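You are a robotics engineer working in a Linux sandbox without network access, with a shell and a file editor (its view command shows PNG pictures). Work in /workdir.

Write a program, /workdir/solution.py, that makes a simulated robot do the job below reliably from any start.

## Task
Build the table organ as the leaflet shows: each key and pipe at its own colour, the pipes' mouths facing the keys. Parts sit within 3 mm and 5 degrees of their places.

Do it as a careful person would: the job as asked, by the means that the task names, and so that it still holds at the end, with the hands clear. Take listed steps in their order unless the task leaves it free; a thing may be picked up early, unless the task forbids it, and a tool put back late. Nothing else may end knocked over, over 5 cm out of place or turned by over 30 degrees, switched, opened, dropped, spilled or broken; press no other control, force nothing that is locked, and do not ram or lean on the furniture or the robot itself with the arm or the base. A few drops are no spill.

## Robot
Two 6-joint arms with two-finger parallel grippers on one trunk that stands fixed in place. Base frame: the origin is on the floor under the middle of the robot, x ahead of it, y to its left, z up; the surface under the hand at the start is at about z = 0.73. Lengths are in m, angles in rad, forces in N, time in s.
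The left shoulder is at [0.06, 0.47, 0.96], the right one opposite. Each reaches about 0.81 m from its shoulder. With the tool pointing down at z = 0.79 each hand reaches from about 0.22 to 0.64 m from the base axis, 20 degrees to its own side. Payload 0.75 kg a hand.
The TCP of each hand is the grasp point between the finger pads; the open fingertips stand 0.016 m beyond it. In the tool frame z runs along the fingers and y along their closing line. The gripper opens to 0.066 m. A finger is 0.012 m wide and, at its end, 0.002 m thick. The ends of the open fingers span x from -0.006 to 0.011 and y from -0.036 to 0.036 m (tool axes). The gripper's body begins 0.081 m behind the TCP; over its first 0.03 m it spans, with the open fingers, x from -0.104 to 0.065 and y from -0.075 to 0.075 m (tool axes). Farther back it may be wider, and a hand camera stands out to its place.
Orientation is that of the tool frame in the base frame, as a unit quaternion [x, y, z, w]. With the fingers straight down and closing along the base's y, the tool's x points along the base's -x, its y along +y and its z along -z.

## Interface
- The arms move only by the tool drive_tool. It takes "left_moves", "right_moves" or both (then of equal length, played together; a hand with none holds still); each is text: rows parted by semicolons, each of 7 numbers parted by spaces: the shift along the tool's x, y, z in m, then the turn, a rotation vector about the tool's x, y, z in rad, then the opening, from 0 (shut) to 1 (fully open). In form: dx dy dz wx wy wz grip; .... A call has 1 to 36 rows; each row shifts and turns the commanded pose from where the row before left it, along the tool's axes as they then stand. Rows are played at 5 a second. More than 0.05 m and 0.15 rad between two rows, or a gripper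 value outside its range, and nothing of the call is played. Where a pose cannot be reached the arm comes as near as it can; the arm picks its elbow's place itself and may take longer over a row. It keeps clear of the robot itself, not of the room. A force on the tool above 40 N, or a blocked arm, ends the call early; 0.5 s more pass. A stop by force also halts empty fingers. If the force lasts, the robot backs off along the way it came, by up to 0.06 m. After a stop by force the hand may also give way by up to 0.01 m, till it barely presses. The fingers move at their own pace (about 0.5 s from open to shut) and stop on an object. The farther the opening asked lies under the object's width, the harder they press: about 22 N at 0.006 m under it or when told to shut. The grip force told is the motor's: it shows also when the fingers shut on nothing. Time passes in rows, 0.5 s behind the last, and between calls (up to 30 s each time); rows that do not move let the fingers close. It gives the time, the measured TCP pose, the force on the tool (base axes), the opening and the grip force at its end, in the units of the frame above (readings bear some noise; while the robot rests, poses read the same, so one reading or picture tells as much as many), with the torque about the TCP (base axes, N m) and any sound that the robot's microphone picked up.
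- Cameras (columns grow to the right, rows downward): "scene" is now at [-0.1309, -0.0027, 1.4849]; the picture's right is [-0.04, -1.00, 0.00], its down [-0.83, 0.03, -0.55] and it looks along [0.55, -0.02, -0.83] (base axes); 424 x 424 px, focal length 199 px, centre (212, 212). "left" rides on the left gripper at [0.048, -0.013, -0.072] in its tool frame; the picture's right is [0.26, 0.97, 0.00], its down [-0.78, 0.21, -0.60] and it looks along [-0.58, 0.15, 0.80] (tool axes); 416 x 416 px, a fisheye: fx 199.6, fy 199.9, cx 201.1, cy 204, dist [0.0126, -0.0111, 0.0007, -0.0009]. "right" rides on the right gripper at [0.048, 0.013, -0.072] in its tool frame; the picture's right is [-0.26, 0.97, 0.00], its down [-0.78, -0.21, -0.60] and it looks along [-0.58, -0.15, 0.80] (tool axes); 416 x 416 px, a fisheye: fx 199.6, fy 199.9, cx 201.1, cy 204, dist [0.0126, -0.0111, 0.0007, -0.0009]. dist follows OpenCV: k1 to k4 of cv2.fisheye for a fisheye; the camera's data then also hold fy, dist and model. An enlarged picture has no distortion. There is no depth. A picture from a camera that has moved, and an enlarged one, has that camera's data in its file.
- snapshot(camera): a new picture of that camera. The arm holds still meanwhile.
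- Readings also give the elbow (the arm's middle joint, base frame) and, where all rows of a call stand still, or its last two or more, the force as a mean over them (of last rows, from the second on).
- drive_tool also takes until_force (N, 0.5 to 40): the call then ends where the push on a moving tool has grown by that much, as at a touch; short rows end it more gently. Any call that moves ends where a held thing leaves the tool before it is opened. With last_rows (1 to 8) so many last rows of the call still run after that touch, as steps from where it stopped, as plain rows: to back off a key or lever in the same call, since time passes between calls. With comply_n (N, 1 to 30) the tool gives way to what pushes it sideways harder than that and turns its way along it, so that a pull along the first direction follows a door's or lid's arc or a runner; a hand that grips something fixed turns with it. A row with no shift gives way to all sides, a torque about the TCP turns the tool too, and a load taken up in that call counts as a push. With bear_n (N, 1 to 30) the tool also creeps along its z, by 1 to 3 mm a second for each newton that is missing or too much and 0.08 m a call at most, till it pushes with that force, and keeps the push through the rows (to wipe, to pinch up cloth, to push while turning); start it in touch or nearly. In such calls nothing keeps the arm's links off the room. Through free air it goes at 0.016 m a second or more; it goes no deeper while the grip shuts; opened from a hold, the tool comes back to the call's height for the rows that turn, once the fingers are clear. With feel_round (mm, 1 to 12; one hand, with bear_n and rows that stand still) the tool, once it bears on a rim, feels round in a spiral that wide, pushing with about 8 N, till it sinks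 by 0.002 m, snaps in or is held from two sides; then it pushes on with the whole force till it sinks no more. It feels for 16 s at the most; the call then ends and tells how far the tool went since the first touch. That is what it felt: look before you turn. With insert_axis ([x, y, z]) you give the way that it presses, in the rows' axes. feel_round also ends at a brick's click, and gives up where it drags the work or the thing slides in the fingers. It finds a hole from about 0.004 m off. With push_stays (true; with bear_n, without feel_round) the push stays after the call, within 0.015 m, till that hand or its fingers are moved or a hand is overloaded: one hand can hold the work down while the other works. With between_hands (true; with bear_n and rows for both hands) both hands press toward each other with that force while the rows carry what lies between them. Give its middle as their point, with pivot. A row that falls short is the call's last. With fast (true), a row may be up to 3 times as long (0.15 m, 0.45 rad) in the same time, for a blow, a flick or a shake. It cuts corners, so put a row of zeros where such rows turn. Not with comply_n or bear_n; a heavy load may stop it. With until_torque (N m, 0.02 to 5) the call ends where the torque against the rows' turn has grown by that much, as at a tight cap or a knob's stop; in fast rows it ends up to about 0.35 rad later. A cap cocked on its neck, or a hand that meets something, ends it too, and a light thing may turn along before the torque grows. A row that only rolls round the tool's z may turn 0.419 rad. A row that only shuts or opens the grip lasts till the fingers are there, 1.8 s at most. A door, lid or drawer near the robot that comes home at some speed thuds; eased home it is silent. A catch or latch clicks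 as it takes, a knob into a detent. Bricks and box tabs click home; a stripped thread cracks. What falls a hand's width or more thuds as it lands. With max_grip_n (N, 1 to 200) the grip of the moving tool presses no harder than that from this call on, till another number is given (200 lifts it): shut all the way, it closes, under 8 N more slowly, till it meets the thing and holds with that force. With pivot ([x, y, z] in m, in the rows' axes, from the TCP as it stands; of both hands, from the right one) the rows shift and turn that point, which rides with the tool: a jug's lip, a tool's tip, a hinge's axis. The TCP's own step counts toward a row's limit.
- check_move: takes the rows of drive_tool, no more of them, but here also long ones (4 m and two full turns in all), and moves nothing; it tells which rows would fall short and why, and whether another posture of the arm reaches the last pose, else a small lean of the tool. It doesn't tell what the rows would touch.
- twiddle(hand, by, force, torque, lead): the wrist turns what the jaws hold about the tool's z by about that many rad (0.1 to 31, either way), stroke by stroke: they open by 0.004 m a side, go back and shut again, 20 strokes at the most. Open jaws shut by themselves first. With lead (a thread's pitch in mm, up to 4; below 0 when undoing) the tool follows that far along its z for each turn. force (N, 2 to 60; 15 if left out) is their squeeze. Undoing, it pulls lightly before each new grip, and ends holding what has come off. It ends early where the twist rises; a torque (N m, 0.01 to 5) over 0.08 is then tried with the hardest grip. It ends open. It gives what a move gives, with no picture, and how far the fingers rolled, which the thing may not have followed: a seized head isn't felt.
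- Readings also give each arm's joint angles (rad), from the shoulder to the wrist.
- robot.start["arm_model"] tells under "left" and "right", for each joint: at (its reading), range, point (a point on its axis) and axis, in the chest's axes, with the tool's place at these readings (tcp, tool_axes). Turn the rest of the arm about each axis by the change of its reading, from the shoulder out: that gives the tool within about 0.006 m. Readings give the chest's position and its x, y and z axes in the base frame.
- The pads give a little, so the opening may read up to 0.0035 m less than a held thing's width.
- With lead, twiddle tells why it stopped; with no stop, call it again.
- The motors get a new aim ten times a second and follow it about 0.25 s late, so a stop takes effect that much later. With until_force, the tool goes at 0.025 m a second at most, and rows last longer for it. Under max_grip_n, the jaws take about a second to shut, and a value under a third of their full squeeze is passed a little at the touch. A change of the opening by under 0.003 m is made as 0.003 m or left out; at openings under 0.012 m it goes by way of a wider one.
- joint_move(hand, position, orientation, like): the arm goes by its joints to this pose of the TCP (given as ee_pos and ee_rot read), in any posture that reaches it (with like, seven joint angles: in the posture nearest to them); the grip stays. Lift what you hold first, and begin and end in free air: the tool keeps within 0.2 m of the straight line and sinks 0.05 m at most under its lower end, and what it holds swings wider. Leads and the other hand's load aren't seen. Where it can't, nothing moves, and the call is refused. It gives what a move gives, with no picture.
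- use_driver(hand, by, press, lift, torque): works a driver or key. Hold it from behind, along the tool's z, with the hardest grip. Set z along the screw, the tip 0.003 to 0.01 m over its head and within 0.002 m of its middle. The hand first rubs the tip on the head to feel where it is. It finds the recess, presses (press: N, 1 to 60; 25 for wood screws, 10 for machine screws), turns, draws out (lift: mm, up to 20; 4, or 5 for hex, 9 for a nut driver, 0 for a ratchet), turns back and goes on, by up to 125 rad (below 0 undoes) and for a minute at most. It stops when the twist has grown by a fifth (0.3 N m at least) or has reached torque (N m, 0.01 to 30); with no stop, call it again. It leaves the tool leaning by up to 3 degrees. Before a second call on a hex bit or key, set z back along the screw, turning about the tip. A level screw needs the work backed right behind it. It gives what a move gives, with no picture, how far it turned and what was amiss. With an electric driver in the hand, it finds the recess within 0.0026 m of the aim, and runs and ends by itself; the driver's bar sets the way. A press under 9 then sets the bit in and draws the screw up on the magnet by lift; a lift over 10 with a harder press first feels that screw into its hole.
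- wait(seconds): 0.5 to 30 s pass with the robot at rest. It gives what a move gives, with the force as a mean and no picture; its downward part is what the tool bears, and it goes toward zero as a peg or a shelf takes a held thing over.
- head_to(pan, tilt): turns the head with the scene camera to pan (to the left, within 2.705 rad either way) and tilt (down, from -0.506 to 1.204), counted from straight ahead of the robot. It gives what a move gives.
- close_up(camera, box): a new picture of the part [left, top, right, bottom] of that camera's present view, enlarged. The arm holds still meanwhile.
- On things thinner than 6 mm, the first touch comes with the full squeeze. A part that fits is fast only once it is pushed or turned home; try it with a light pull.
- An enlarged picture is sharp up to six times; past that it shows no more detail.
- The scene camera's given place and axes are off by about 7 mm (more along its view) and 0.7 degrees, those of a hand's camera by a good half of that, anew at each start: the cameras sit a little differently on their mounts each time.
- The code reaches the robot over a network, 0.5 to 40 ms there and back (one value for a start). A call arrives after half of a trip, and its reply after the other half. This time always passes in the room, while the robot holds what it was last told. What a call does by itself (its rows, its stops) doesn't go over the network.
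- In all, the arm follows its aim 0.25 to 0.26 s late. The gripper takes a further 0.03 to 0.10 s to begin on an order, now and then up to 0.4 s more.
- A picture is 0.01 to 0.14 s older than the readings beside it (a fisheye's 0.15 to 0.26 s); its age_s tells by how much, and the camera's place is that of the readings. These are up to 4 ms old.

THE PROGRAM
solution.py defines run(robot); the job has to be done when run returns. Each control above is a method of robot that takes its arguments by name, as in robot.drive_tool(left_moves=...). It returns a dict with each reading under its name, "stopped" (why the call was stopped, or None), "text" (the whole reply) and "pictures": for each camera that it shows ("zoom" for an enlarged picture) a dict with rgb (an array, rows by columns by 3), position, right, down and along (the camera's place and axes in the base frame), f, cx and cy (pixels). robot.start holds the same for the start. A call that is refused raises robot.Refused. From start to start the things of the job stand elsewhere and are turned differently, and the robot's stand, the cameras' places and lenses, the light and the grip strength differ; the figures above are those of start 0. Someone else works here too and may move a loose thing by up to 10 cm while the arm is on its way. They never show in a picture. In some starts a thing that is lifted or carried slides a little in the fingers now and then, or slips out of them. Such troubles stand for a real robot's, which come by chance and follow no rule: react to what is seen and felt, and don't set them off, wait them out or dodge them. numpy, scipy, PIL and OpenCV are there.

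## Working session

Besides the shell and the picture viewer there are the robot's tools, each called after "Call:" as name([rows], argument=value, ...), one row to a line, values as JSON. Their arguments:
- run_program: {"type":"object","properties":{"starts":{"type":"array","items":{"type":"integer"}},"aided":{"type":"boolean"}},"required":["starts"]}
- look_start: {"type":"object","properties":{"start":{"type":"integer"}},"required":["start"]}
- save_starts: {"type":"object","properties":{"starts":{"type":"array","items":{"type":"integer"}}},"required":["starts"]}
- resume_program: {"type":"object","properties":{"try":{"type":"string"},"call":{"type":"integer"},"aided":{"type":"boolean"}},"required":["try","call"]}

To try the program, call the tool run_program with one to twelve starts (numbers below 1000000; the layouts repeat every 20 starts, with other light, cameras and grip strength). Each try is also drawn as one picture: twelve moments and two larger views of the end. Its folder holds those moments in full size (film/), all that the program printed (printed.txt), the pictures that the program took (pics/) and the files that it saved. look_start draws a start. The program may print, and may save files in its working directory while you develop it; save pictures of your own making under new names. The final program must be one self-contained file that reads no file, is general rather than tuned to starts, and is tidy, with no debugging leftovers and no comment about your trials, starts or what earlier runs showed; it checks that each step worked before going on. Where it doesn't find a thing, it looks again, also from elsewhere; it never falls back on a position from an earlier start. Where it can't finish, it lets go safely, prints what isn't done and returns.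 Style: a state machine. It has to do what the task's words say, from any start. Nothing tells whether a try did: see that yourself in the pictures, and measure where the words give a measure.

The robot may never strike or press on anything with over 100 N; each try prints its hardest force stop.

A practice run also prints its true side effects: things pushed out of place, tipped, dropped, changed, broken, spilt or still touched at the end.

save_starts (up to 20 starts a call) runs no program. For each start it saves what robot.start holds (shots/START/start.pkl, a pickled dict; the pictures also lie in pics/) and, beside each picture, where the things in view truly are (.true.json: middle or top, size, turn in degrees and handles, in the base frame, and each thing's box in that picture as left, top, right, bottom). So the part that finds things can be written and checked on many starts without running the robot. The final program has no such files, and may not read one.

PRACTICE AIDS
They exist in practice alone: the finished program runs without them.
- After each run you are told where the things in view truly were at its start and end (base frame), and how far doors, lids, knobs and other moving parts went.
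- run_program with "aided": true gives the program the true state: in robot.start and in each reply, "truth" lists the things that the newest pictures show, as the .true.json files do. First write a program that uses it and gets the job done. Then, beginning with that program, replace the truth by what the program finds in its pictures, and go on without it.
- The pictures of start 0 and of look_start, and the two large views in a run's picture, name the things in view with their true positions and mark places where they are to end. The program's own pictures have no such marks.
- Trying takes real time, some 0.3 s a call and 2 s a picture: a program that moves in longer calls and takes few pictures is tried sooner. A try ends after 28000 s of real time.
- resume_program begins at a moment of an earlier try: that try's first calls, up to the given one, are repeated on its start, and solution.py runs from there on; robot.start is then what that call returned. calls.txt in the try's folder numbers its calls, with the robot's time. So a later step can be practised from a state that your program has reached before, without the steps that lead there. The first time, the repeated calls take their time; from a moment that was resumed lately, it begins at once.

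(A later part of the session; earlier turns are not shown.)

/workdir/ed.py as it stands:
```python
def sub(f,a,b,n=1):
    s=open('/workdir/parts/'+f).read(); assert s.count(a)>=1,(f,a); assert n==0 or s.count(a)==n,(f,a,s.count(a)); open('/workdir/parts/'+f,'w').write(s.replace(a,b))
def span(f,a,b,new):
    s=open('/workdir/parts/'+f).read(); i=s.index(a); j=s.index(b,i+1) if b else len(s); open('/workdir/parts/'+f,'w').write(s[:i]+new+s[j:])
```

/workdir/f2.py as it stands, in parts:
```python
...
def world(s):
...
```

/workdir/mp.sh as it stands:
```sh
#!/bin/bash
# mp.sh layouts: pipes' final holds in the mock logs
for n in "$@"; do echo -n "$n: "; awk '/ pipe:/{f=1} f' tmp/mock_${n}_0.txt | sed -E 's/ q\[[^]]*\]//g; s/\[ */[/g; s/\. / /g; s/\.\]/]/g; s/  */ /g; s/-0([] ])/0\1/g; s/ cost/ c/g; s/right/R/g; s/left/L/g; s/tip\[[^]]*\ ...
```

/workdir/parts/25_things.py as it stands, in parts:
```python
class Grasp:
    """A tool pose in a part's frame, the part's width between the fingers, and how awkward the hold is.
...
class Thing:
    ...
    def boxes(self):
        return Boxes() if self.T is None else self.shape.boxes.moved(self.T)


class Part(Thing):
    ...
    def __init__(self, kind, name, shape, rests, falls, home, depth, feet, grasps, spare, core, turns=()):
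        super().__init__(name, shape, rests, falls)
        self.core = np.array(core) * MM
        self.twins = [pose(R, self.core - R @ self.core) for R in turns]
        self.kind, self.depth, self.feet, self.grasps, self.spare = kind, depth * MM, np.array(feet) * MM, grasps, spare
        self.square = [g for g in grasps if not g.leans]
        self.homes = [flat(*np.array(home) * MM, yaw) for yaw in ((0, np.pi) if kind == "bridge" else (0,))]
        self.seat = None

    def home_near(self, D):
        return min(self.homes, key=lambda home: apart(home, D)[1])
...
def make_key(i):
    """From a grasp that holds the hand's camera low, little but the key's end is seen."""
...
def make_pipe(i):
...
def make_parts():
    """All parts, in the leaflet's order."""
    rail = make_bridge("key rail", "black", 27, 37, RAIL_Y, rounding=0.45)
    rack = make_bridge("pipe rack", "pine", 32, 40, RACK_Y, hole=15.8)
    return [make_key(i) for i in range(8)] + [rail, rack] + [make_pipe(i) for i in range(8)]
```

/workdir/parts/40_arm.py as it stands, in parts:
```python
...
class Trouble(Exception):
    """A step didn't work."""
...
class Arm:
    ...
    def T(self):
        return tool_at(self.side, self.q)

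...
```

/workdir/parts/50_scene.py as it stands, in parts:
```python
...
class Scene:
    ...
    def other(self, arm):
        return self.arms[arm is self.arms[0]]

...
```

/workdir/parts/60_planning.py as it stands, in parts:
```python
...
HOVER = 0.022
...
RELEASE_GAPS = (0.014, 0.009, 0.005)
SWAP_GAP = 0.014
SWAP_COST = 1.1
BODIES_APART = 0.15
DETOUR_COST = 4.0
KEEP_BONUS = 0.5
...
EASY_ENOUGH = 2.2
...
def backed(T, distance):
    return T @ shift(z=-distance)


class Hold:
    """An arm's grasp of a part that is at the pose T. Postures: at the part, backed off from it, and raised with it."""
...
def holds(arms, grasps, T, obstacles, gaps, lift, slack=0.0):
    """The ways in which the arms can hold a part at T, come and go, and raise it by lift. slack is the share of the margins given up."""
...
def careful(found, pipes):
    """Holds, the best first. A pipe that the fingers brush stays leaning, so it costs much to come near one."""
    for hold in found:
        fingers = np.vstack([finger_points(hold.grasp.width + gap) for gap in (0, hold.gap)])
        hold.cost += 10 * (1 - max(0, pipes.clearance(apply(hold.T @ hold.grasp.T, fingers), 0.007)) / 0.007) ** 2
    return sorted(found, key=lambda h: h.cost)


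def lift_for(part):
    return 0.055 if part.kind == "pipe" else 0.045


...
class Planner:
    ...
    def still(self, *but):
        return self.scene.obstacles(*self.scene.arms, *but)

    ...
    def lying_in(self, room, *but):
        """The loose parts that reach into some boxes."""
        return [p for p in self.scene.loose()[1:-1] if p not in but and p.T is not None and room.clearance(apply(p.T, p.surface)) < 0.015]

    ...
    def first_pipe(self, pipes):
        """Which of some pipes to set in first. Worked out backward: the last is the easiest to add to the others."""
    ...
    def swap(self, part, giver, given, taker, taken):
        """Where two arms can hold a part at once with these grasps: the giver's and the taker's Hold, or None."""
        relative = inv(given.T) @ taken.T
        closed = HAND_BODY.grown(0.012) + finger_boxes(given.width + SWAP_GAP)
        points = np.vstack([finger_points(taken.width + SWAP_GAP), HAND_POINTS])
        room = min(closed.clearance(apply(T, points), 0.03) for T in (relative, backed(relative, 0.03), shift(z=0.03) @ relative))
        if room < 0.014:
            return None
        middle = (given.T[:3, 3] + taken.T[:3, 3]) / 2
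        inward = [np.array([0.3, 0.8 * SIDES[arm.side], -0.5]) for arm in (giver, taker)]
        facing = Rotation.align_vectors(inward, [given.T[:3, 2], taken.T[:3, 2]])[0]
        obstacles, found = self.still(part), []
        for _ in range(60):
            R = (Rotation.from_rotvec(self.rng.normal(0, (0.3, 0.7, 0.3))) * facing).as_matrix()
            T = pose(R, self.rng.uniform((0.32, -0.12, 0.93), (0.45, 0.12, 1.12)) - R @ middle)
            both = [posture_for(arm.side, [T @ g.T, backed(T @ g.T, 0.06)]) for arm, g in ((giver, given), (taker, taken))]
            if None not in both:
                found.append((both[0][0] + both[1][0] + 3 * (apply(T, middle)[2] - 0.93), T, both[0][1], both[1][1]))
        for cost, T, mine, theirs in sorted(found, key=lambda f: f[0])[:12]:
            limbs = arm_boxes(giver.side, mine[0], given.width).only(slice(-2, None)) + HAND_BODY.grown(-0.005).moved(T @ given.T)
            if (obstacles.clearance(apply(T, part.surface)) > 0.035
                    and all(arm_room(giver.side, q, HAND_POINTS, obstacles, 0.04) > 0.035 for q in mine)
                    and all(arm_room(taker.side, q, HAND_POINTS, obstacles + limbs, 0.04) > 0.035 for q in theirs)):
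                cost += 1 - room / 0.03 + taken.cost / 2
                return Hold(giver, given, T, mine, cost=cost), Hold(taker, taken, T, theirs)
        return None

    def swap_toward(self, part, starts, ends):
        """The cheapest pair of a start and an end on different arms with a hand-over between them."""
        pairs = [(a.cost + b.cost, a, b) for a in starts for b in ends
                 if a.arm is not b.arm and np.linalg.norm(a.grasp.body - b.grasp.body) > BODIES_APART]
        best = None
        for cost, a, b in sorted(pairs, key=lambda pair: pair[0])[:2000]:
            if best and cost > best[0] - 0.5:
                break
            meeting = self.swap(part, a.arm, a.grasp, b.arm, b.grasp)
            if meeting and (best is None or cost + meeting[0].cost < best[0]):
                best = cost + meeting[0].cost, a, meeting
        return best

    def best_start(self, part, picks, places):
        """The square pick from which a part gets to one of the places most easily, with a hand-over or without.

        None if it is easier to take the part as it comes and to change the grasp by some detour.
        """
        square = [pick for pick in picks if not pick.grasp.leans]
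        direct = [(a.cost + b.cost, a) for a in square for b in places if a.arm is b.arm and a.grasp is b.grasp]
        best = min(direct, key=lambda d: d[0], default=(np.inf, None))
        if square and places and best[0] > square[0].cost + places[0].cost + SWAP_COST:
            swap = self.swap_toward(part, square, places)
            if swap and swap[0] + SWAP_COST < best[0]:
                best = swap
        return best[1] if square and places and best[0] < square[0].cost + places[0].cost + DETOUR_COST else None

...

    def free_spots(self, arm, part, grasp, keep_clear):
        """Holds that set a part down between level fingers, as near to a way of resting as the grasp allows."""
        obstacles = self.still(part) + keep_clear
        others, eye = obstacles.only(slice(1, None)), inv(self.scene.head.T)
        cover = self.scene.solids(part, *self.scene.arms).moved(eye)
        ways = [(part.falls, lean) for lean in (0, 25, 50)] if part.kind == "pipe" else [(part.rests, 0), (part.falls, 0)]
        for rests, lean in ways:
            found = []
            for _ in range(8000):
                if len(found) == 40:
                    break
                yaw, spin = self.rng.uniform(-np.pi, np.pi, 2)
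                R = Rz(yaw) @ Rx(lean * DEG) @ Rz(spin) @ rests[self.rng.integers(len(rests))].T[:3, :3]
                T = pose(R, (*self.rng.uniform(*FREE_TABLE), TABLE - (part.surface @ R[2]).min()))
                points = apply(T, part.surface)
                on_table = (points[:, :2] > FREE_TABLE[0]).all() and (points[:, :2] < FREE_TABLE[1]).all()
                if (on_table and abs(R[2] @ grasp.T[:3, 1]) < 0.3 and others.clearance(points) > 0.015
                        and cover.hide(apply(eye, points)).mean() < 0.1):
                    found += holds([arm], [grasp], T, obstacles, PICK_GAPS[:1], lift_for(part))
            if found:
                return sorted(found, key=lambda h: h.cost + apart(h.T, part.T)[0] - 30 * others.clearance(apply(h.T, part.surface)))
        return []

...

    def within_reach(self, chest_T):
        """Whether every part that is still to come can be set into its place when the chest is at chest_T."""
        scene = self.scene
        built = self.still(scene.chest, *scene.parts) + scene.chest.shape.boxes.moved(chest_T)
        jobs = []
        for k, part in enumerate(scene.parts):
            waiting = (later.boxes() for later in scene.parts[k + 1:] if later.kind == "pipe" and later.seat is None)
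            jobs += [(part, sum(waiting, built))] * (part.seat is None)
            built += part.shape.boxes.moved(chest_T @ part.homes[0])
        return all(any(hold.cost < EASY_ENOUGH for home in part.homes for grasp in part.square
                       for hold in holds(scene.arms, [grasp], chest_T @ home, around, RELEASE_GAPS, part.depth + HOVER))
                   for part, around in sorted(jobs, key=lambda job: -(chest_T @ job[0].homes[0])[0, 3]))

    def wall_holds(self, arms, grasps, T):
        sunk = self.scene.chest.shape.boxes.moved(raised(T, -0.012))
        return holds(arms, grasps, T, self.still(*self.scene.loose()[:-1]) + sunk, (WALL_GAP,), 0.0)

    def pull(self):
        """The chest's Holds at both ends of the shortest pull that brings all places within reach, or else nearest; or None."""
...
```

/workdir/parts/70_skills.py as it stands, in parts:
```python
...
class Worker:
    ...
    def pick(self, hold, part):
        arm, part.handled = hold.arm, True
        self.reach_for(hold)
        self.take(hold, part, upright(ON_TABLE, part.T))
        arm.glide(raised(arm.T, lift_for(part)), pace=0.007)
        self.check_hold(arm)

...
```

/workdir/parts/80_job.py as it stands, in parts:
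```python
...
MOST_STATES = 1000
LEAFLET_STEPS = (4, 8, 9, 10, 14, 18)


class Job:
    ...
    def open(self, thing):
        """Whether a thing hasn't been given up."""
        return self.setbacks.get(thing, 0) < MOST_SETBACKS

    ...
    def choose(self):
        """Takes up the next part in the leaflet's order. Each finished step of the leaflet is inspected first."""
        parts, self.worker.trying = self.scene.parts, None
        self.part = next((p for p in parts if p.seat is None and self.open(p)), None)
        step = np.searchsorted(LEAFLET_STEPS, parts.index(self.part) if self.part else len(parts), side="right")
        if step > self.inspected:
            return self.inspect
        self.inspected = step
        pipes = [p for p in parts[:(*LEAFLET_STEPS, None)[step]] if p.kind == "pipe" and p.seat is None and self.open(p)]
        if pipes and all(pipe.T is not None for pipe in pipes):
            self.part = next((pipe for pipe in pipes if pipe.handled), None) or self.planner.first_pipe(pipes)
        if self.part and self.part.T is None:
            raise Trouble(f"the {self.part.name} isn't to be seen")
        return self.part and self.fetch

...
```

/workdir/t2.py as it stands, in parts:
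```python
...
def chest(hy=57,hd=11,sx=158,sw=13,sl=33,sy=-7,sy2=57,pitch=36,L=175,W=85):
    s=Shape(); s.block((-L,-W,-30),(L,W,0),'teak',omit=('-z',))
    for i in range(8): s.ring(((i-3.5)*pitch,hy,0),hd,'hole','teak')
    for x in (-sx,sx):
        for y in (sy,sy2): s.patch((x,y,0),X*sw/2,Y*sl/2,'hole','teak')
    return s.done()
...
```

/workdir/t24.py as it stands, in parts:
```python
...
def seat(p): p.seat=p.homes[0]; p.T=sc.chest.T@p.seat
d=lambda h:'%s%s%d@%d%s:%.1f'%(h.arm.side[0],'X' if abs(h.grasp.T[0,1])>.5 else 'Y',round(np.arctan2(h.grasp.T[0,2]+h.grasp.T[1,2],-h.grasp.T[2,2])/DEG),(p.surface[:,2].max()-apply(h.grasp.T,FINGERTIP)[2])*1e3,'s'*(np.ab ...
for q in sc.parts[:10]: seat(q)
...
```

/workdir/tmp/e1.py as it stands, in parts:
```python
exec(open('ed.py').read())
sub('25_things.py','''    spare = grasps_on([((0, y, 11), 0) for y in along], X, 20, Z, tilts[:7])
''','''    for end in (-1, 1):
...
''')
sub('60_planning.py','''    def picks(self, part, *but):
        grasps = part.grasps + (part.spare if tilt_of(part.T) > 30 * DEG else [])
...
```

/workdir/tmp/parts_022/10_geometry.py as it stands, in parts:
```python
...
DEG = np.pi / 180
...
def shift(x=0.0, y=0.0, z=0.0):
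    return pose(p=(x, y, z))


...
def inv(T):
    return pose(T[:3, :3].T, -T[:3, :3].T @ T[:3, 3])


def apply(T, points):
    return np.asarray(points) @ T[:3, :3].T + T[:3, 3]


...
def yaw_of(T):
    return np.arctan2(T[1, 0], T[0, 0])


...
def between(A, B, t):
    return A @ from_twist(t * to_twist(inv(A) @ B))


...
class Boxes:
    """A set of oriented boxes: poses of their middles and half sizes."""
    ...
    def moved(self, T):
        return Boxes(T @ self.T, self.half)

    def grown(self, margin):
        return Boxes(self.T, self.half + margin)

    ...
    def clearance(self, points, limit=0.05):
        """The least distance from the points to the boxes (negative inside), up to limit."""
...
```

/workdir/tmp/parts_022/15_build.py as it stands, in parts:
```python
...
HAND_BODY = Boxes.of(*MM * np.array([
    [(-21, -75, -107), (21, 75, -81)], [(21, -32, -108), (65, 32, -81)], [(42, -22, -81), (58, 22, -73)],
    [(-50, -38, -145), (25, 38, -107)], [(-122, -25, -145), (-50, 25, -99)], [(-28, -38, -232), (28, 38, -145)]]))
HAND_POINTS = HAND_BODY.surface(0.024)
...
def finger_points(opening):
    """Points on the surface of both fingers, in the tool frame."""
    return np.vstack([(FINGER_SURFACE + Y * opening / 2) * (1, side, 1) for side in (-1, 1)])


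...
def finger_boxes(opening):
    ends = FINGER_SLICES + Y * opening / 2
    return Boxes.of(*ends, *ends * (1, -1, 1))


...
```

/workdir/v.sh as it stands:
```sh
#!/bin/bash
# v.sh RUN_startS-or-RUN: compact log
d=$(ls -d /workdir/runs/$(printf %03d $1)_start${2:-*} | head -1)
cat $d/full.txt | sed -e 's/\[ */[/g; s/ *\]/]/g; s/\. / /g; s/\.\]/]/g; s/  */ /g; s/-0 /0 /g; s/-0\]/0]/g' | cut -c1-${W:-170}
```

```bash
cd /workdir && sed -i "s/'s'\*(np.abs(apply(h.grasp.T,FINGERTIP)\[:2\]).max()>.006)/'s'*int(np.abs(apply(h.grasp.T,FINGERTIP)[:2]).max()>.004)/" t24.py && python t24.py 9 -.165 -.025 -6; python t24.py 11
```

```text
[ 0.452 -0.089] 2 stand [0.5  0.22]
red pipe alone rY0@62:0.5 rX20@38:0.5 rX20@18:0.5 rY0@62:0.5 rX20@60:0.5 rY20@18:0.5
orange pipe alone rY20@38:0.4 rX20@38:0.4 rY20@18:0.4 rX20@18:0.4 rX20@60:0.4 rX35@17:0.5
yellow pipe alone rX20@38:0.4 rX20@18:0.4 rY20@38:0.4 rY20@18:0.4 rX20@60:0.4 rX35@17:0.5
green pipe alone rX20@60:0.4 rX20@38:0.4 rY20@38:0.5 rX35@17:0.5 rX35@37:0.5 rX20@18:0.5
teal pipe alone rX80@14s:4.1 rY20@18:5.2 lX-80@14s:5.8 rX80@34s:5.9 rX80@14s:6.0 rX65@35s:6.1
teal pipe upper rX80@14s:4.1 rY20@18:5.2 lX-80@14s:5.8 rX80@34s:5.9 rX80@14s:6.0 rX65@35s:6.1
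blue pipe alone rX35@37:0.7 rX35@59:0.7 rX50@16:0.7 rX35@17:0.7 lX-50@36:0.8 rX50@36:0.8
blue pipe lower rX65@35s:4.5 rX65@15s:4.5 lX-65@15s:5.1 rX65@35s:5.5 lX-65@35s:5.7 rX80@56:6.0
blue pipe upper rX65@15s:2.9 rX35@17:3.0 lX-50@16s:3.1 rX50@16:3.1 rX50@16s:3.1 lX-50@16s:3.2
purple pipe alone rX50@16:0.8 rX50@36:0.8 rX50@58:0.9 rX50@16s:0.9 rX50@36s:0.9 rX50@16:0.9
purple pipe lower rX65@35s:4.1 rX80@56:4.6 lX-65@15s:4.7 lX-65@35s:4.7 rX65@15s:4.7 rX65@35s:5.6
purple pipe upper rX50@16s:2.4 rX65@15s:2.7 lX-65@15s:2.8 rX50@16s:2.9 lX-65@15s:3.3 rX65@15s:3.3
pink pipe alone rX65@15:1.2 rX65@35s:1.2 rX65@15s:1.2 rX65@35:1.3 rX65@57:1.4 rX65@35s:1.5
pink pipe lower lX-80@14s:3.0 rX65@35s:4.1 rX65@15s:4.1 rX80@34s:4.2 lX-65@35s:4.7 lX-80@14s:4.8
[0.545 0.056] -92 stand [0.45 0.39]
red pipe alone lX35@37:0.6 lX35@59:0.6 lX35@17:0.6 lX65@57:1.0 lX65@15:1.0 lX65@35:1.0
orange pipe alone lX35@59:0.6 lX35@37:0.6 lX35@17:0.8 lX50@58:0.8 lY65@57:0.9 lX50@36s:1.0
yellow pipe alone lX35@59:0.8 lX50@58:0.8 lX50@36s:0.8 lX50@36:0.9 lX65@15:1.0 lX65@35:1.0
green pipe alone lX50@36:0.8 lX50@58:0.8 lX50@36s:0.8 lX50@16s:0.9 lX50@36s:0.9 lX50@58:1.0
teal pipe alone lX80@14s:3.9 lX80@34s:5.9 lX80@14s:6.0 lX65@35s:6.0 lX65@15s:6.1 lX80@14:7.1
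teal pipe upper lX80@14s:3.9 lX80@34s:5.9 lX80@14s:6.0 lX65@35s:6.0 lX65@15s:6.1 lX80@14:7.1
blue pipe alone lX65@35s:1.1 lX65@35:1.1 lX65@15:1.2 lX65@15s:1.2 lX65@57:1.4 lX65@57:1.4
blue pipe lower lX65@35s:4.6 lX65@15s:4.7 rX65@35s:5.0 rX65@15s:5.3 lX65@35s:5.6 rX65@35s:6.3
blue pipe upper lX65@15s:3.1 lX65@15:3.6 rX65@15s:3.7 lX65@35s:4.2 rX65@15:4.5 rX65@35s:4.9
purple pipe alone rX65@15:0.9 rX65@35s:1.0 rX65@35:1.0 rX65@15s:1.0 rY-65@35:1.1 rX50@58:1.1
purple pipe lower rY-65@35:1.1 rY-65@57:1.1 rY-80@14:1.2 rY-65@15:1.2 rY-80@34:1.3 rY-65@57:2.0
purple pipe upper rX65@15s:2.7 rX50@16s:3.1 rX50@16s:3.3 rX65@15s:3.3 rX65@35s:3.4 rX65@15:4.1
pink pipe alone rX50@16:0.7 rY-65@35:0.8 rX50@36:0.8 rX50@16s:0.8 rY-65@15:0.9 rX50@16:0.9
pink pipe lower rY-65@35:0.8 rY-65@15:0.9 rY-50@58:0.9 rY-65@57:1.0 rY-80@14:1.1 rY-50@36:1.1
```

```bash
cd /workdir && for r in "21 29" "19 9"; do echo == $r; W=400 ./v.sh $r | awk '/teal pipe:/{f=1} f' | grep -E "pipe:|next|onchest|Setback|built|Not in" | sed -E 's/ q\[[^]]*\]//g; s/ x\[[^]]*\]//g; s/ cost/ c/g; s/.*\|.*/ swap/; s/tip//' | cut -c1-90 | head -42; done
```

```text
== 21 29
[1141 1109s] teal pipe: left [0 0 142] z[0.8 0 -0.6] gap16 c0.31
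 next [1160] left [0 4 142] z[0.8 0 -0.7] gap14 c3.11
 onchest 1184 teal pipe [0 0 -0.1 0.2 -0.2 0.5] 0.70/40 0.70/40 
[1187 1157s] blue pipe: right [0 -5 131] z[0 0.9 -0.4] gap16 c0.87
 next [1212] right [0 -4 132] z[0 0.9 -0.4] gap5 c1.83
 onchest 1240 blue pipe [0.9 0.4 -0.2 0 0 0.7] 0.82/99 0.82/98 
[1243 1212s] purple pipe: left [0 0 118] z[0 -0.3 -0.9] gap16 c0.09
 swap
 next [1293] right [0 1 81] z[0 0.9 -0.4] gap5 c2.45
 onchest 1319 purple pipe [-0.3 0.2 0.2 0.2 -0.6 -1.9] 0.69/100 0.68/99 
[1322 1294s] pink pipe: left [0 0 112] z[0 0 -1] gap16 c0.05
 swap
 next [1375] right [0 1 75] z[0 0.9 -0.4] gap9 c2.35
 onchest 1415 pink pipe [-0.1 0.3 0.9 -0.3 -0.4 -0.2] 0.75/107 0.64/92 
 onchest 1422 red key [0 0.7 -0.2 0 -0.1 0.3] 0.94/62 0.94/51 
 onchest 1422 orange key [0.1 0.1 -0.1 0 -0.1 -0.6] 0.98/63 0.96/50 
 onchest 1422 yellow key [0.3 0.1 0 0 -0.1 0.2] 0.98/54 0.98/43 
 onchest 1422 green key [-0.3 0 -0.9 1.2 -1.7 1] 0.71/36 0.95/35 
 onchest 1422 teal key [0.1 -0.4 0 0 0 0.7] 0.92/49 0.93/40 
 onchest 1422 blue key [0.3 0.3 0.1 0 0 -0.2] 0.91/48 0.87/45 
 onchest 1422 purple key [-0.6 -0.2 -0.3 0.1 -0.1 -0.6] 0.88/43 0.85/35 
 onchest 1422 key rail [-0.4 -0.3 -0.1 0.1 0 0.1] 0.97/90 0.97/90 
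 onchest 1422 pipe rack [-0.3 0 -0.1 0 0 0] 0.99/148 0.99/148 
 onchest 1422 yellow pipe [0.2 -0.3 -0.1 0.1 -0.5 0.6] 0.89/102 0.88/103 
 onchest 1422 green pipe [0.2 0.3 15.7 -1.4 1.1 -5.7] 0.72/42 0.74/54 BAD
 onchest 1422 teal pipe [0 0 -0.2 -0.2 -0.3 1.7] 0.84/47 0.79/45 
 onchest 1422 blue pipe [-0.1 0.1 0 -0.2 -0.1 -3.5] 0.84/43 0.90/47 
 onchest 1422 purple pipe [0 0 0 0 0 -0.4] 0.91/42 0.87/41 
 onchest 1422 pink pipe [0 0 0.1 -0.1 0.2 -0.1] 0.93/43 0.93/43 
 onchest 1428 green pipe [0 -0.1 0.3 -0.2 0.5 -1.6] 0.75/58 0.76/59 
Not in place: pink key, red pipe, orange pipe.
== 19 9
[991 938s] teal pipe: left [0 0 138] z[0 0 -1] gap16 c0.05
 swap
 swap
 next [1070] left [0 5 143] z[0 -0.9 -0.4] gap5 c2.22
 onchest 1094 teal pipe [0 0.3 0.1 -0.1 -0.1 0.4] 0.89/99 0.89/98 
[1097 1041s] blue pipe: left [0 0 127] z[0 0 -1] gap16 c0.07
 swap
Setback: the blue pipe can't be taken to its place as it is held.
 swap
 next [1173] left [0 5 132] z[0 -1 -0.2] gap9 c2.02
 onchest 1200 blue pipe [-0.1 -0.7 -1 0 -0.2 -0.2] 0.92/109 0.92/108 
Setback: no hand can reach the place of the purple pipe.
Setback: no hand can reach the place of the purple pipe.
Setback: no hand can reach the place of the purple pipe.
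Setback: no hand can reach the place of the purple pipe.
Setback: no hand can reach the place of the pink pipe.
Setback: no hand can reach the place of the pink pipe.
Setback: no hand can reach the place of the pink pipe.
Setback: no hand can reach the place of the pink pipe.
 onchest 1254 red key [0.3 0.4 0 0 0 0.1] 0.88/36 0.85/45 
 onchest 1254 key rail [0 0.2 -0.1 0 0 0] 0.82/96 0.82/95 
 onchest 1254 pipe rack [0 -0.1 0.1 0 0 0] 0.95/98 0.95/98 
 onchest 1254 red pipe [0.1 -0.2 0.1 -0.2 0.1 0.2] 0.95/124 0.94/123 
 onchest 1254 orange pipe [0 0.1 0 -0.3 0.1 -0.7] 0.97/64 0.95/62 
 onchest 1254 yellow pipe [0 0 0 -0.2 -0.1 -1.4] 1.00/58 1.00/57 
 onchest 1254 green pipe [0 0.2 0 -0.2 0.1 -0.2] 0.99/66 0.99/67 
 onchest 1254 teal pipe [0 0.3 0 0 0.3 -1.1] 0.88/52 0.88/52 
 onchest 1254 blue pipe [0 0.1 0 0 0.2 -0.7] 0.84/41 0.82/41 
Not in place: orange key, yellow key, green key, teal key, blue key, purple key, pink key,
```

```bash
cd /workdir && python - <<'P'
exec(open('ed.py').read())
span('60_planning.py','    def best_start(self','    def free_spots(','''    def round_trip(self, part, start, ends):
        """Like swap_toward, by way of the other hand, for the ends on the same arm as the start."""
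        arm, helper = start.arm, self.scene.other(start.arm)
        ends = [end for end in ends if end.arm is arm][:8]
        vias = [Hold(helper, grasp, part.T, cost=grasp.cost) for grasp in part.square if can_meet(start.grasp, grasp)]
        for _ in range(4):
            back = self.swap_toward(part, vias, ends)
            if not back:
                break
            meeting = self.swap(part, arm, start.grasp, helper, back[1].grasp)
            if meeting:
                return start.cost + back[0] + meeting[0].cost + SWAP_COST, start, meeting
            vias.remove(back[1])
        return None

    def cheapest(self, part, starts, ends, best):
        """The cost, the start and the first hand-over of a way to one of the ends that beats the best one so far; else that one."""
        if ends and best[0] > starts[0].cost + ends[0].cost + SWAP_COST:
            best = min(best, self.swap_toward(part, starts, ends) or NO_WAY, key=lambda way: way[0])
        if ends and best[0] > starts[0].cost + ends[0].cost + 2 * SWAP_COST + 1:
            best = min(best, self.round_trip(part, starts[0], ends) or NO_WAY, key=lambda way: way[0])
        return best

    def best_start(self, part, picks, places):
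        """The square pick from which a part gets to one of the places most easily, or None."""
        square = [pick for pick in picks if not pick.grasp.leans]
        direct = [(a.cost + b.cost, a, [b]) for a in square for b in places if a.arm is b.arm and a.grasp is b.grasp]
        return self.cheapest(part, square, places, min(direct + [NO_WAY], key=lambda way: way[0]))[1] if square else None

    def first_hold(self, part):
        """How to pick a part up. If no good grasp leads to its place, it is taken as it comes, to be laid down anew."""
        picks, places = self.picks(part), self.places(part, self.scene.arms, part.square)
        if not picks or not places:
            raise Trouble(f"no hand can reach {'the place of ' if picks else ''}the {part.name}")
        easiest = next((pick for pick in picks if not pick.grasp.leans), None)
        if not easiest or easiest.cost > picks[0].cost + 2 * SWAP_COST:
            return picks[0]
        start = self.best_start(part, picks, places)
        return start if start and start.cost < easiest.cost + DETOUR_COST else easiest

    def next_holds(self, arm):
        """For a held part: its Hold at its place, or the two Holds of a hand-over (perhaps the first of two), or none."""
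        part = arm.part
        now = Hold(arm, Grasp(arm.grasp, arm.width, arm.planned.cost), part.T)
        direct = [(hold.cost - KEEP_BONUS, now, [hold]) for hold in self.places(part, [arm], [now.grasp], slack=0.5)]
        best = (direct + [NO_WAY])[0]
        return (best if best[0] < SWAP_COST else self.cheapest(part, [now], self.places(part, self.scene.arms, part.square), best))[2]

''')
span('60_planning.py','''        relative = inv(given.T) @ taken.T''','''        middle = (given.T''','''        if not can_meet(given, taken):
            return None
''')
sub('60_planning.py','''                cost += 1 - room / 0.03 + taken.cost / 2
''','''                cost += 1 - room_between(given, taken) / 0.03 + taken.cost / 2
''')
sub('60_planning.py','''def lift_for(part):''','''def room_between(given, taken):
    """The clearance of two hands on one part, also as each of them comes or goes."""
    relative = inv(given.T) @ taken.T
    closed = HAND_BODY.grown(0.012) + finger_boxes(given.width + SWAP_GAP)
    points = np.vstack([finger_points(taken.width + SWAP_GAP), HAND_POINTS])
    return min(closed.clearance(apply(T, points), 0.03) for T in (relative, backed(relative, 0.03), shift(z=0.03) @ relative))


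def can_meet(given, taken):
    return np.linalg.norm(given.body - taken.body) > BODIES_APART and room_between(given, taken) > 0.014


def lift_for(part):''')
span('60_planning.py','    def swap_toward(self','    def round_trip(','''    def swap_toward(self, part, starts, ends):
        """The cheapest way from a start to an end on the other arm: its cost, the start and the hand-over; or None."""
        pairs = [(a.cost + b.cost, a, b) for a in starts for b in ends if a.arm is not b.arm]
        best = None
        for cost, a, b in sorted(pairs, key=lambda pair: pair[0]):
            if best and cost + SWAP_COST > best[0] - 0.5:
                break
            meeting = self.swap(part, a.arm, a.grasp, b.arm, b.grasp)
            if meeting and (best is None or cost + SWAP_COST + meeting[0].cost < best[0]):
                best = cost + SWAP_COST + meeting[0].cost, a, meeting
        return best

''')
sub('60_planning.py','DETOUR_COST = 4.0','DETOUR_COST = 3.0\nNO_WAY = (np.inf, None, [])')
sub('60_planning.py','hold.cost += 10 * (1 - max(0, pipes.clearance(apply(hold.T @ hold.grasp.T, fingers), 0.007)) / 0.007) ** 2',
 'hold.cost += 14 * (1 - max(0, pipes.clearance(apply(hold.T @ hold.grasp.T, fingers), 0.006)) / 0.006) ** 2')
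span('60_planning.py','    def within_reach(','    def wall_holds(','''    def within_reach(self, chest_T):
        """Whether every part that is still to come can be set in, after the leaflet's earlier steps, with the chest at chest_T."""
        scene, jobs = self.scene, []
        fixed = self.still(scene.chest, *scene.parts) + scene.chest.shape.boxes.moved(chest_T)
        for part in (p for p in scene.parts if p.seat is None):
            earlier = [p for p in scene.parts if p.step < part.step]
            built = sum((p.shape.boxes.moved(chest_T @ p.homes[0]) for p in earlier), self.pipes(part, *earlier))
            jobs.append((part, fixed + built, sum((p.shape.boxes.moved(chest_T @ p.homes[0]) for p in earlier if p.kind == "pipe"), Boxes())))
        return all(any(hold.cost < EASY_ENOUGH for home in part.homes for grasp in part.square for hold in
                       careful(holds(scene.arms, [grasp], chest_T @ home, around, RELEASE_GAPS, part.depth + HOVER), pipes))
                   for part, around, pipes in sorted(jobs, key=lambda job: -(chest_T @ job[0].homes[0])[0, 3]))

''')
sub('25_things.py','''    return [make_key(i) for i in range(8)] + [rail, rack] + [make_pipe(i) for i in range(8)]''','''    keys, pipes = [make_key(i) for i in range(8)], [make_pipe(i) for i in range(8)]
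    steps = keys[:4], keys[4:], [rail], [rack], pipes[:4], pipes[4:]
    for number, step in enumerate(steps):
        for part in step:
            part.step = number
    return sum(steps, [])''')
sub('25_things.py','''    """All parts, in the leaflet's order."""''','''    """All parts, in the leaflet's order and numbered by its steps."""''')
sub('25_things.py','''        self.seat = None

    def home_near''','''        self.seat, self.step = None, 0

    def home_near''')
sub('80_job.py','LEAFLET_STEPS = (4, 8, 9, 10, 14, 18)\n','')
span('80_job.py','''        self.part = next((p for p in parts if p.seat is None and self.open(p)), None)''','''        if self.part and self.part.T is None:''','''        todo = [part for part in parts if part.seat is None and self.open(part)]
        self.part, step = (todo[0], todo[0].step) if todo else (None, parts[-1].step + 1)
        if step > self.inspected:
            return self.inspect
        self.inspected = step
        pipes = [part for part in todo if part.step == step and part.kind == "pipe"]
        if pipes and all(pipe.T is not None for pipe in pipes):
            self.part = next((pipe for pipe in pipes if pipe.handled), None) or self.planner.first_pipe(pipes)
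''')
P
cat > t25.py <<'P'
exec(open('/workdir/f2.py').read().split("if __name__")[0])
for n in map(int,sys.argv[1:]):
    w=world(n); sc=w.scene; t=time.time(); ok=w.planner.within_reach(sc.chest.T); r=None if ok else w.planner.pull()
    print(n,sc.chest.T[:2,3].round(3),round(yaw_of(sc.chest.T)/DEG),ok or r and (r[0].arm.side,((r[1].T-r[0].T)[:2,3]*1e3).round(0),round(yaw_of(r[1].T)/DEG),w.planner.within_reach(r[1].T),[p.name for p in w.planner.lying_in(sum((sc.chest.shape.boxes.moved(between(r[0].T,r[1].T,t)) for t in (.3,.6,1)),Boxes()))]),'%.0fs'%(time.time()-t),flush=True)
P
export OMP_NUM_THREADS=1; (python t25.py 0 1 2 3 4 5 6 7 8 9 > tmp/m1.txt 2>&1 & python t25.py 10 11 12 13 14 15 16 17 18 19 > tmp/m2.txt 2>&1; wait); cat tmp/m1.txt tmp/m2.txt
```

```text
0 [ 0.497 -0.026] 87 True 0s
1 [ 0.45  -0.051] -89 True 0s
2 [0.482 0.022] -92 True 0s
3 [0.487 0.013] -91 True 0s
4 [ 0.491 -0.014] -87 True 0s
5 [ 0.493 -0.05 ] -90 True 0s
6 [0.479 0.02 ] -92 True 0s
7 [ 0.507 -0.026] -90 True 0s
8 [ 0.44  -0.062] -93 True 0s
9 [ 0.617 -0.064] 8 ('right', array([-201.,   57.]), 3, True, ['key rail', 'pipe rack']) 4s
10 [ 0.543 -0.15 ] -93 True 0s
11 [0.545 0.056] -92 ('right', array([-23.,  -5.]), -101, True, ['pipe rack']) 1s
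12 [ 0.526 -0.037] -89 True 0s
13 [ 0.461 -0.056] -90 True 0s
14 [0.551 0.   ] 156 ('left', array([-70.,   4.]), 157, True, ['pipe rack']) 1s
15 [0.469 0.015] -90 True 0s
16 [0.482 0.014] -83 True 0s
17 [ 0.441 -0.097] -88 True 0s
18 [ 0.529 -0.015] -177 ('right', array([-104.,  -19.]), 177, True, ['key rail', 'pipe rack']) 1s
19 [0.484 0.017] -88 True 0s
```

```bash
cd /workdir && export OMP_NUM_THREADS=1 && (timeout 570 python mock.py lean=0 9 0 4 10 > tmp/m1.txt 2>&1 & timeout 570 python mock.py lean=0 11 12 7 16 > tmp/m2.txt 2>&1; wait); cat tmp/m1.txt tmp/m2.txt | cut -c1-200; ./mp.sh 9 0 4 10 11 12 7 16
```

```text
9:0 OK calls 1078 125s swaps 4 aside 3 ['pull [-201.   57.]', 'pull [-201.   57.]', 'pull [-201.   57.]'] {"the pink key can't be taken to its place as it is h": 1, 'the left arm finds no free way.': 
0:0 OK calls 995 59s swaps 5 aside 0 [] {} 
4:0 OK calls 1106 59s swaps 7 aside 1 [] {"the red key can't be taken to its place as it is he": 1} 
10:0 OK calls 1017 45s swaps 5 aside 0 [] {} 
11:0 OK calls 1273 77s swaps 11 aside 2 ['pull [-23.  -5.]', 'pull [-23.  -5.]'] {"the red key can't be taken to its place as it is he": 1} 
12:0 OK calls 1120 58s swaps 8 aside 0 [] {} 
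7:0 OK calls 1037 52s swaps 6 aside 0 [] {} 
16:0 OK calls 1047 55s swaps 6 aside 0 [] {} 
9: ; gre L z[0 0 -1] c1.06 ; yel h h L z[0.3 0 -0.9] c0.39 ; red L z[0.3 0 -0.9] c0.51 ; ora L z[0 0 -1] c0.55 S L z[0 0 -1] c1.80 S L z[0 0 -1] c3.05 S L z[0 0 -1] c4.30 S L z[0 0 -1] c5.55 S L z[0 0 -1] c6.80 ; tea L z[0 0 -1] c4.05 ; pin h h L z[0 -0.8 -0.6] c0.95 ; pur L z[0.3 0 -0.9] c2.55 ; blu L z[0.3 0 -0.9] c3.02 
0: ; red h R z[0 -0.6 -0.8] c0.58 ; ora L z[-0.9 0 -0.4] c3.54 ; yel h h L z[-0.8 0 -0.6] c1.70 ; gre L z[-0.6 0 -0.8] c1.90 ; tea L z[-0.6 0 -0.8] c0.54 ; blu L z[-0.3 0 -0.9] c0.39 ; pur L z[-0.3 0 -0.9] c0.34 ; pin L z[-0.3 0 -0.9] c0.34 
4: ; gre h R z[-0.9 0 -0.4] c1.38 ; yel L z[0 0.9 -0.4] gap5 c4.05 ; ora L z[0 0.8 -0.6] gap9 c5.40 ; red L z[0.6 0 -0.8] c0.65 ; tea h R z[-0.8 0 -0.6] c0.77 ; blu h R z[-0.8 0 -0.6] c0.60 ; pur h R z[-0.8 0 -0.6] c0.62 ; pin h R z[-0.6 0 -0.8] c0.47 
10: ; red L z[0 1 -0.2] c2.14 ; ora h R z[-1 0 -0.2] c3.76 ; yel R z[-0.9 0 -0.4] c0.95 ; gre h R z[-0.8 0 -0.6] c0.73 ; tea h R z[-0.8 0 -0.6] c0.64 ; blu R z[-0.8 0 -0.6] c0.95 ; pur h R z[-0.8 0 -0.6] c0.59 ; pin h R z[-0.6 0 -0.8] c0.43 
11: ; yel L z[0 0.6 -0.8] c0.80 ; ora L z[0 0.9 -0.4] gap9 c6.56 ; red L z[0 0.6 -0.8] gap5 c3.99 ; gre h R z[-0.9 0 -0.4] c2.07 ; tea h R z[-0.9 0 -0.4] c1.08 ; blu h R z[-0.8 0 -0.6] c0.61 ; pur h R z[-0.8 0 -0.6] c0.61 ; pin h R z[-0.6 0 -0.8] c0.46 
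12: ; gre h R z[-0.9 0 -0.4] c1.75 ; yel L z[0 0.9 -0.4] gap5 c3.94 ; ora L z[0.8 0 -0.6] c2.11 ; red L z[0.9 0 -0.4] c0.95 ; tea h R z[-0.9 0 -0.4] c1.14 ; blu h R z[-0.8 0 -0.6] c0.71 ; pur h R z[-0.8 0 -0.6] c0.62 ; pin h R z[-0.8 0 -0.6] c0.62 
7: ; gre h R z[-0.9 0 -0.4] c1.31 ; yel L z[0 0.9 -0.4] gap5 c3.33 ; ora L z[0 0.8 -0.6] gap5 c4.02 ; red L z[0.9 0 -0.4] c0.90 ; tea h R z[-0.8 0 -0.6] c0.74 ; blu h R z[-0.8 0 -0.6] c0.60 ; pur h R z[-0.8 0 -0.6] c0.62 ; pin h R z[-0.6 0 -0.8] c0.45 
16: ; gre h R z[0 0.9 -0.4] c0.99 ; yel L z[0 0.9 -0.4] gap5 c4.16 ; ora L z[0.6 0 -0.8] c0.59 ; red L z[0.3 0 -0.9] c0.69 ; tea h R z[-0.9 0 -0.4] c1.22 ; blu h R z[-0.9 0 -0.4] c0.78 ; pur h R z[-0.8 0 -0.6] c0.62 ; pin h R z[-0.8 0 -0.6] c0.63 
```

```bash
cd /workdir && ls && wc -l parts/*.py && cat build.sh && cat dev/debug.py dev/todo.py
```

```text
build.sh
dev
ed.py
f1.py
f2.py
f3.py
f4.py
f5.py
f6.py
f7.py
f8.py
f9.py
fric.py
g1.py
kin.py
kin2.py
kin3.py
lib.py
mock.py
mont.py
mp.sh
parts
pics
runs
shots
show.py
show2.py
solution.py
src
st1.py
start0
t1.py
t10.py
t11.py
t12.py
t13.py
t14.py
t15.py
t16.py
t17.py
t18.py
t19.py
t2.py
t20.py
t21.py
t22.py
t23.py
t24.py
t25.py
t3.py
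t4.py
t4b.py
t5.py
t6.py
t7.py
t8.py
t9.py
tmp
v.sh
v2.sh
    12 parts/00_head.py
   173 parts/10_geometry.py
    95 parts/15_build.py
   193 parts/20_parts.py
   164 parts/25_things.py
   259 parts/30_vision.py
   214 parts/40_arm.py
   299 parts/50_scene.py
   412 parts/60_planning.py
   277 parts/70_skills.py
   209 parts/80_job.py
  2307 total
#!/bin/bash
# build.sh [extra files]
cd /workdir; python - "$@" <<'P'
import glob,sys
s='\n\n'.join(open(f).read().rstrip('\n')+'\n' for f in sorted(glob.glob('parts/*.py')))
for f in sys.argv[1:]: s+=open(f).read()
open('solution.py','w').write(s); compile(s,'solution.py','exec')
P


# ======== development only
import pickle, time, traceback, os
np.set_printoptions(suppress=True,linewidth=220,precision=2)
DBG={'n':0,'moves':[],'truth':{},'fits':[],'calls':0,'t':0,'pic':0}
def _tw(t):
    n=t['name']; w=n.split(); T=flat(*t['centre'],t['yaw']*DEG)
    if 'chest' in n: return 'chest',T@shift(z=.027),t['tilt']
    if 'rail' in n: return 'key rail',T@shift(z=-.0185),t['tilt']
    if 'rack' in n: return 'pipe rack',T@shift(z=-.02),t['tilt']
    if w[-1]=='key': return w[0]+' key',T@shift(z=-.008),t['tilt']
    if w[-1]=='pipe' and w[0] in COLOURS: return w[0]+' pipe',T@shift(0,.0015,-PIPE_HEIGHTS[COLOURS.index(w[0])]/2e3),t['tilt']
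    return n,T,t['tilt']
class Spy:
    def __init__(s,r): s.r=r; s.start=r.start; s.Refused=r.Refused
    def __getattr__(s,n):
        def f(**k):
            DBG['calls']+=1
            try: r=getattr(s.r,n)(**k)
            except s.Refused as e: print('  REFUSED',DBG['calls'],n,str(e)[:200]); DBG['calls']-=1; raise
            DBG['t']=r.get('t',DBG['t']); DBG['reply']=r
            if r.get('pictures'): DBG['pic']=DBG['calls']
            if r.get('stopped'): print('  STOPPED',DBG['calls'],n,r['stopped'])
            if n in('joint_move','drive_tool') and any(w in r['text'].lower() for w in('thud','short','click','heard')): print('  TEXT',DBG['calls'],r['text'][:260].replace('\n',' '))
            if 'truth' in r: DBG['truth']={a:(b,c) for a,b,c in map(_tw,r['truth'])}
            return r
        return f
def _wrap(cls,name,after):
    old=getattr(cls,name)
    def new(*a,**k):
        r=old(*a,**k); after(r,*a,**k); return r
    setattr(cls,name,new)
_old_note=Arm.note
def _note(s,reply):
    b=s.read; r=_old_note(s,reply); DBG['moves'].append((s.side,s.command.copy(),b,s.read.copy(),s.part is not None,DBG['calls'],reply[s.side+'_contact_force'])); return r
Arm.note=_note
_old_locate=locate
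def locate(view,shape,T,cov,cover,tries=2):
    f=_old_locate(view,shape,T,cov,cover,tries); DBG['last']=(T,cov,cover,f.T.copy(),f.share,f.found); return f
def _measured(r,scene,view,thing,*a,**k):
    T,cov,cover,Tf,share,found=DBG['last']
    DBG['fits'].append(dict(pic=DBG['pic'],name=thing.name,T0=T,cov=cov,cover=(cover.T.astype('f4'),cover.half.astype('f4')),T=Tf,share=share,found=found,cam=view.T,ok=r is not None,truth=DBG['truth'].get(thing.name),white=scene.white))
    if r is None and DBG.get('loud') and found>=20 and share>.3: print('   nofit',DBG['pic'],thing.name,'%.2f'%share,found)
_wrap(Scene,'measure',_measured)
def _sighted(D,w,arm):
    p=arm.part; home=min(p.homes,key=lambda H:apart(H,D)[1]); m=(apply(D,p.feet)-apply(home,p.feet))*1e3; F=DBG['fits'][-4:]; tr=''
    if p.name in DBG['truth'] and 'chest' in DBG['truth']: tr='true %s'%((inv(DBG['truth']['chest'][0])@DBG['truth'][p.name][0]@inv(home))[:3,3]*0+(apply(inv(DBG['truth']['chest'][0])@DBG['truth'][p.name][0],p.feet.mean(0))-apply(home,p.feet.mean(0)))*1e3).round(0)
    print('   %d'%DBG['pic'],m[0].round(1),m[1].round(1),'rot',(to_twist(inv(home)@D)[3:]/DEG).round(1),' '.join('%.2f'%f['share'] for f in F),tr)
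_wrap(Worker,'sight_over_chest',_sighted)
def _desc(h): 
    g=h.grasp.T; return '%s tip%s z%s x%s q%s gap%.0f cost%.2f'%(h.arm.side,(apply(g,FINGERTIP)*1e3).round(0),g[:3,2].round(1),g[:3,0].round(1),h.qs[0].round(1),h.gap*1e3,h.cost)
_wrap(Planner,'first_hold',lambda h,s,p:print('[%d %.0fs] %s:'%(DBG['calls'],DBG['t'],p.name),_desc(h)))
_wrap(Planner,'next_holds',lambda hs,s,a:print('  next [%d]'%DBG['calls'],' | '.join(_desc(h) for h in hs)))
_wrap(Planner,'pull',lambda r,s:r and print('pull [%d]'%DBG['calls'],_desc(r[0]),(r[1].T-r[0].T)[:2,3]*1e3))
_wrap(Planner,'aside_hold',lambda h,s,p,k:print('aside [%d]'%DBG['calls'],p.name,_desc(h)))
_wrap(Worker,'set_down',lambda r,w,a,k:print('  set down [%d]'%DBG['calls'],a.T[:3,3]*1e3))
_wrap(Worker,'close_on',lambda r,w,h,p,*a:print('  closed [%d] w%.1f'%(DBG['calls'],h.arm.width*1e3),'off',(to_twist(inv(h.grasp.T)@r)/np.r_[[MM]*3,[DEG]*3]).round(1)))
_wrap(Worker,'calibrate',lambda r,w:print('calibrated [%d]'%DBG['calls'],[(a.offset*1e3).round(0) for a in w.scene.arms],[(to_twist(inv(CAMERA_MOUNTS[a.side])@a.mount)*1e3).round(1) for a in w.scene.arms],(to_twist(w.scene.head_error)*1e3).round(1),w.scene.chest.T[:2,3]*1e3,round(yaw_of(w.scene.chest.T)/DEG,1)))
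def _verified(r,job):
    p=job.part; H=p.home_near(p.seat); print('  SEATED [%d]'%DBG['calls'],p.name,(to_twist(inv(H)@p.seat)/np.r_[[MM]*3,[DEG]*3]).round(1),'%.2f'%DBG['fits'][-1]['share'])
def _found(D,w,view,p):
    F=DBG['fits'][-2:]
    print('   onchest %d'%DBG['pic'],p.name,None if D is None else (to_twist(inv(p.home_near(D))@D)/np.r_[[MM]*3,[DEG]*3]).round(1),' '.join('%.2f/%d'%(f['share'],f['found']) for f in F),'' if D is not None and in_place(p,D) else 'BAD')
_wrap(Worker,'find_on_chest',_found)
_wrap(Job,'survey',lambda r,j:print('survey [%d] missing'%DBG['calls'],[t.name for t in j.scene.missing()],'chest',j.scene.chest.T[:2,3]*1e3,'%.1f'%(yaw_of(j.scene.chest.T)/DEG)))
_wrap(Job,'look_around',lambda r,j:print('looked [%d] missing'%DBG['calls'],[t.name for t in j.scene.missing()]))
def _skip(r,j,robot):
    for i,p in enumerate(j.scene.parts):
        if i not in TODO: j.setbacks[p]=MOST_SETBACKS
_wrap(Job,'__init__',_skip)
_wrap(Job,'count',lambda r,j,t:isinstance(t,(Trouble,str)) or traceback.print_exc(file=__import__('sys').stdout))
_wrap(Scene,'identify',lambda r,sc,v,t,*a,**k:np.allclose(r,np.eye(4)) or print('  TWIN',DBG['pic'],t.name,(to_twist(r)[3:]/DEG).round(0),['%.2f/%d'%(f['share'],f['found']) for f in DBG['fits'][-4:]]))
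_wrap(Scene,'discover',lambda r,sc,v,t,f:t.handled and print('  found',DBG['pic'],t.name,(t.T[:3,3]*1e3).round(0),(Rotation.from_matrix(t.T[:3,:3]).as_euler('ZXY')/DEG).round(0),'%.2f'%f.share))
TODO=range(18); MOST_SETBACKS=5
QUIET=True
_old_run=run
def run(robot):
    import sys,io
    t=time.time(); out=sys.stdout; DBG['loud']=1; sys.stdout=open('full.txt','w',buffering=1)
    try: _old_run(Spy(robot))
    except Exception: traceback.print_exc(file=__import__('sys').stdout)
    pickle.dump({k:DBG[k] for k in('moves','fits')},open('log.pkl','wb')); print('real %.0fs cpu %.0fs'%(time.time()-t,time.process_time()))
    sys.stdout.close(); sys.stdout=out; txt=open('full.txt').read().splitlines()
    print('\n'.join([l[:150] for l in txt[:-3] if l.startswith(('Setback','Traceback'))][:12]+[l[:200] for l in txt[-3:]]))
TODO=range(18)
```

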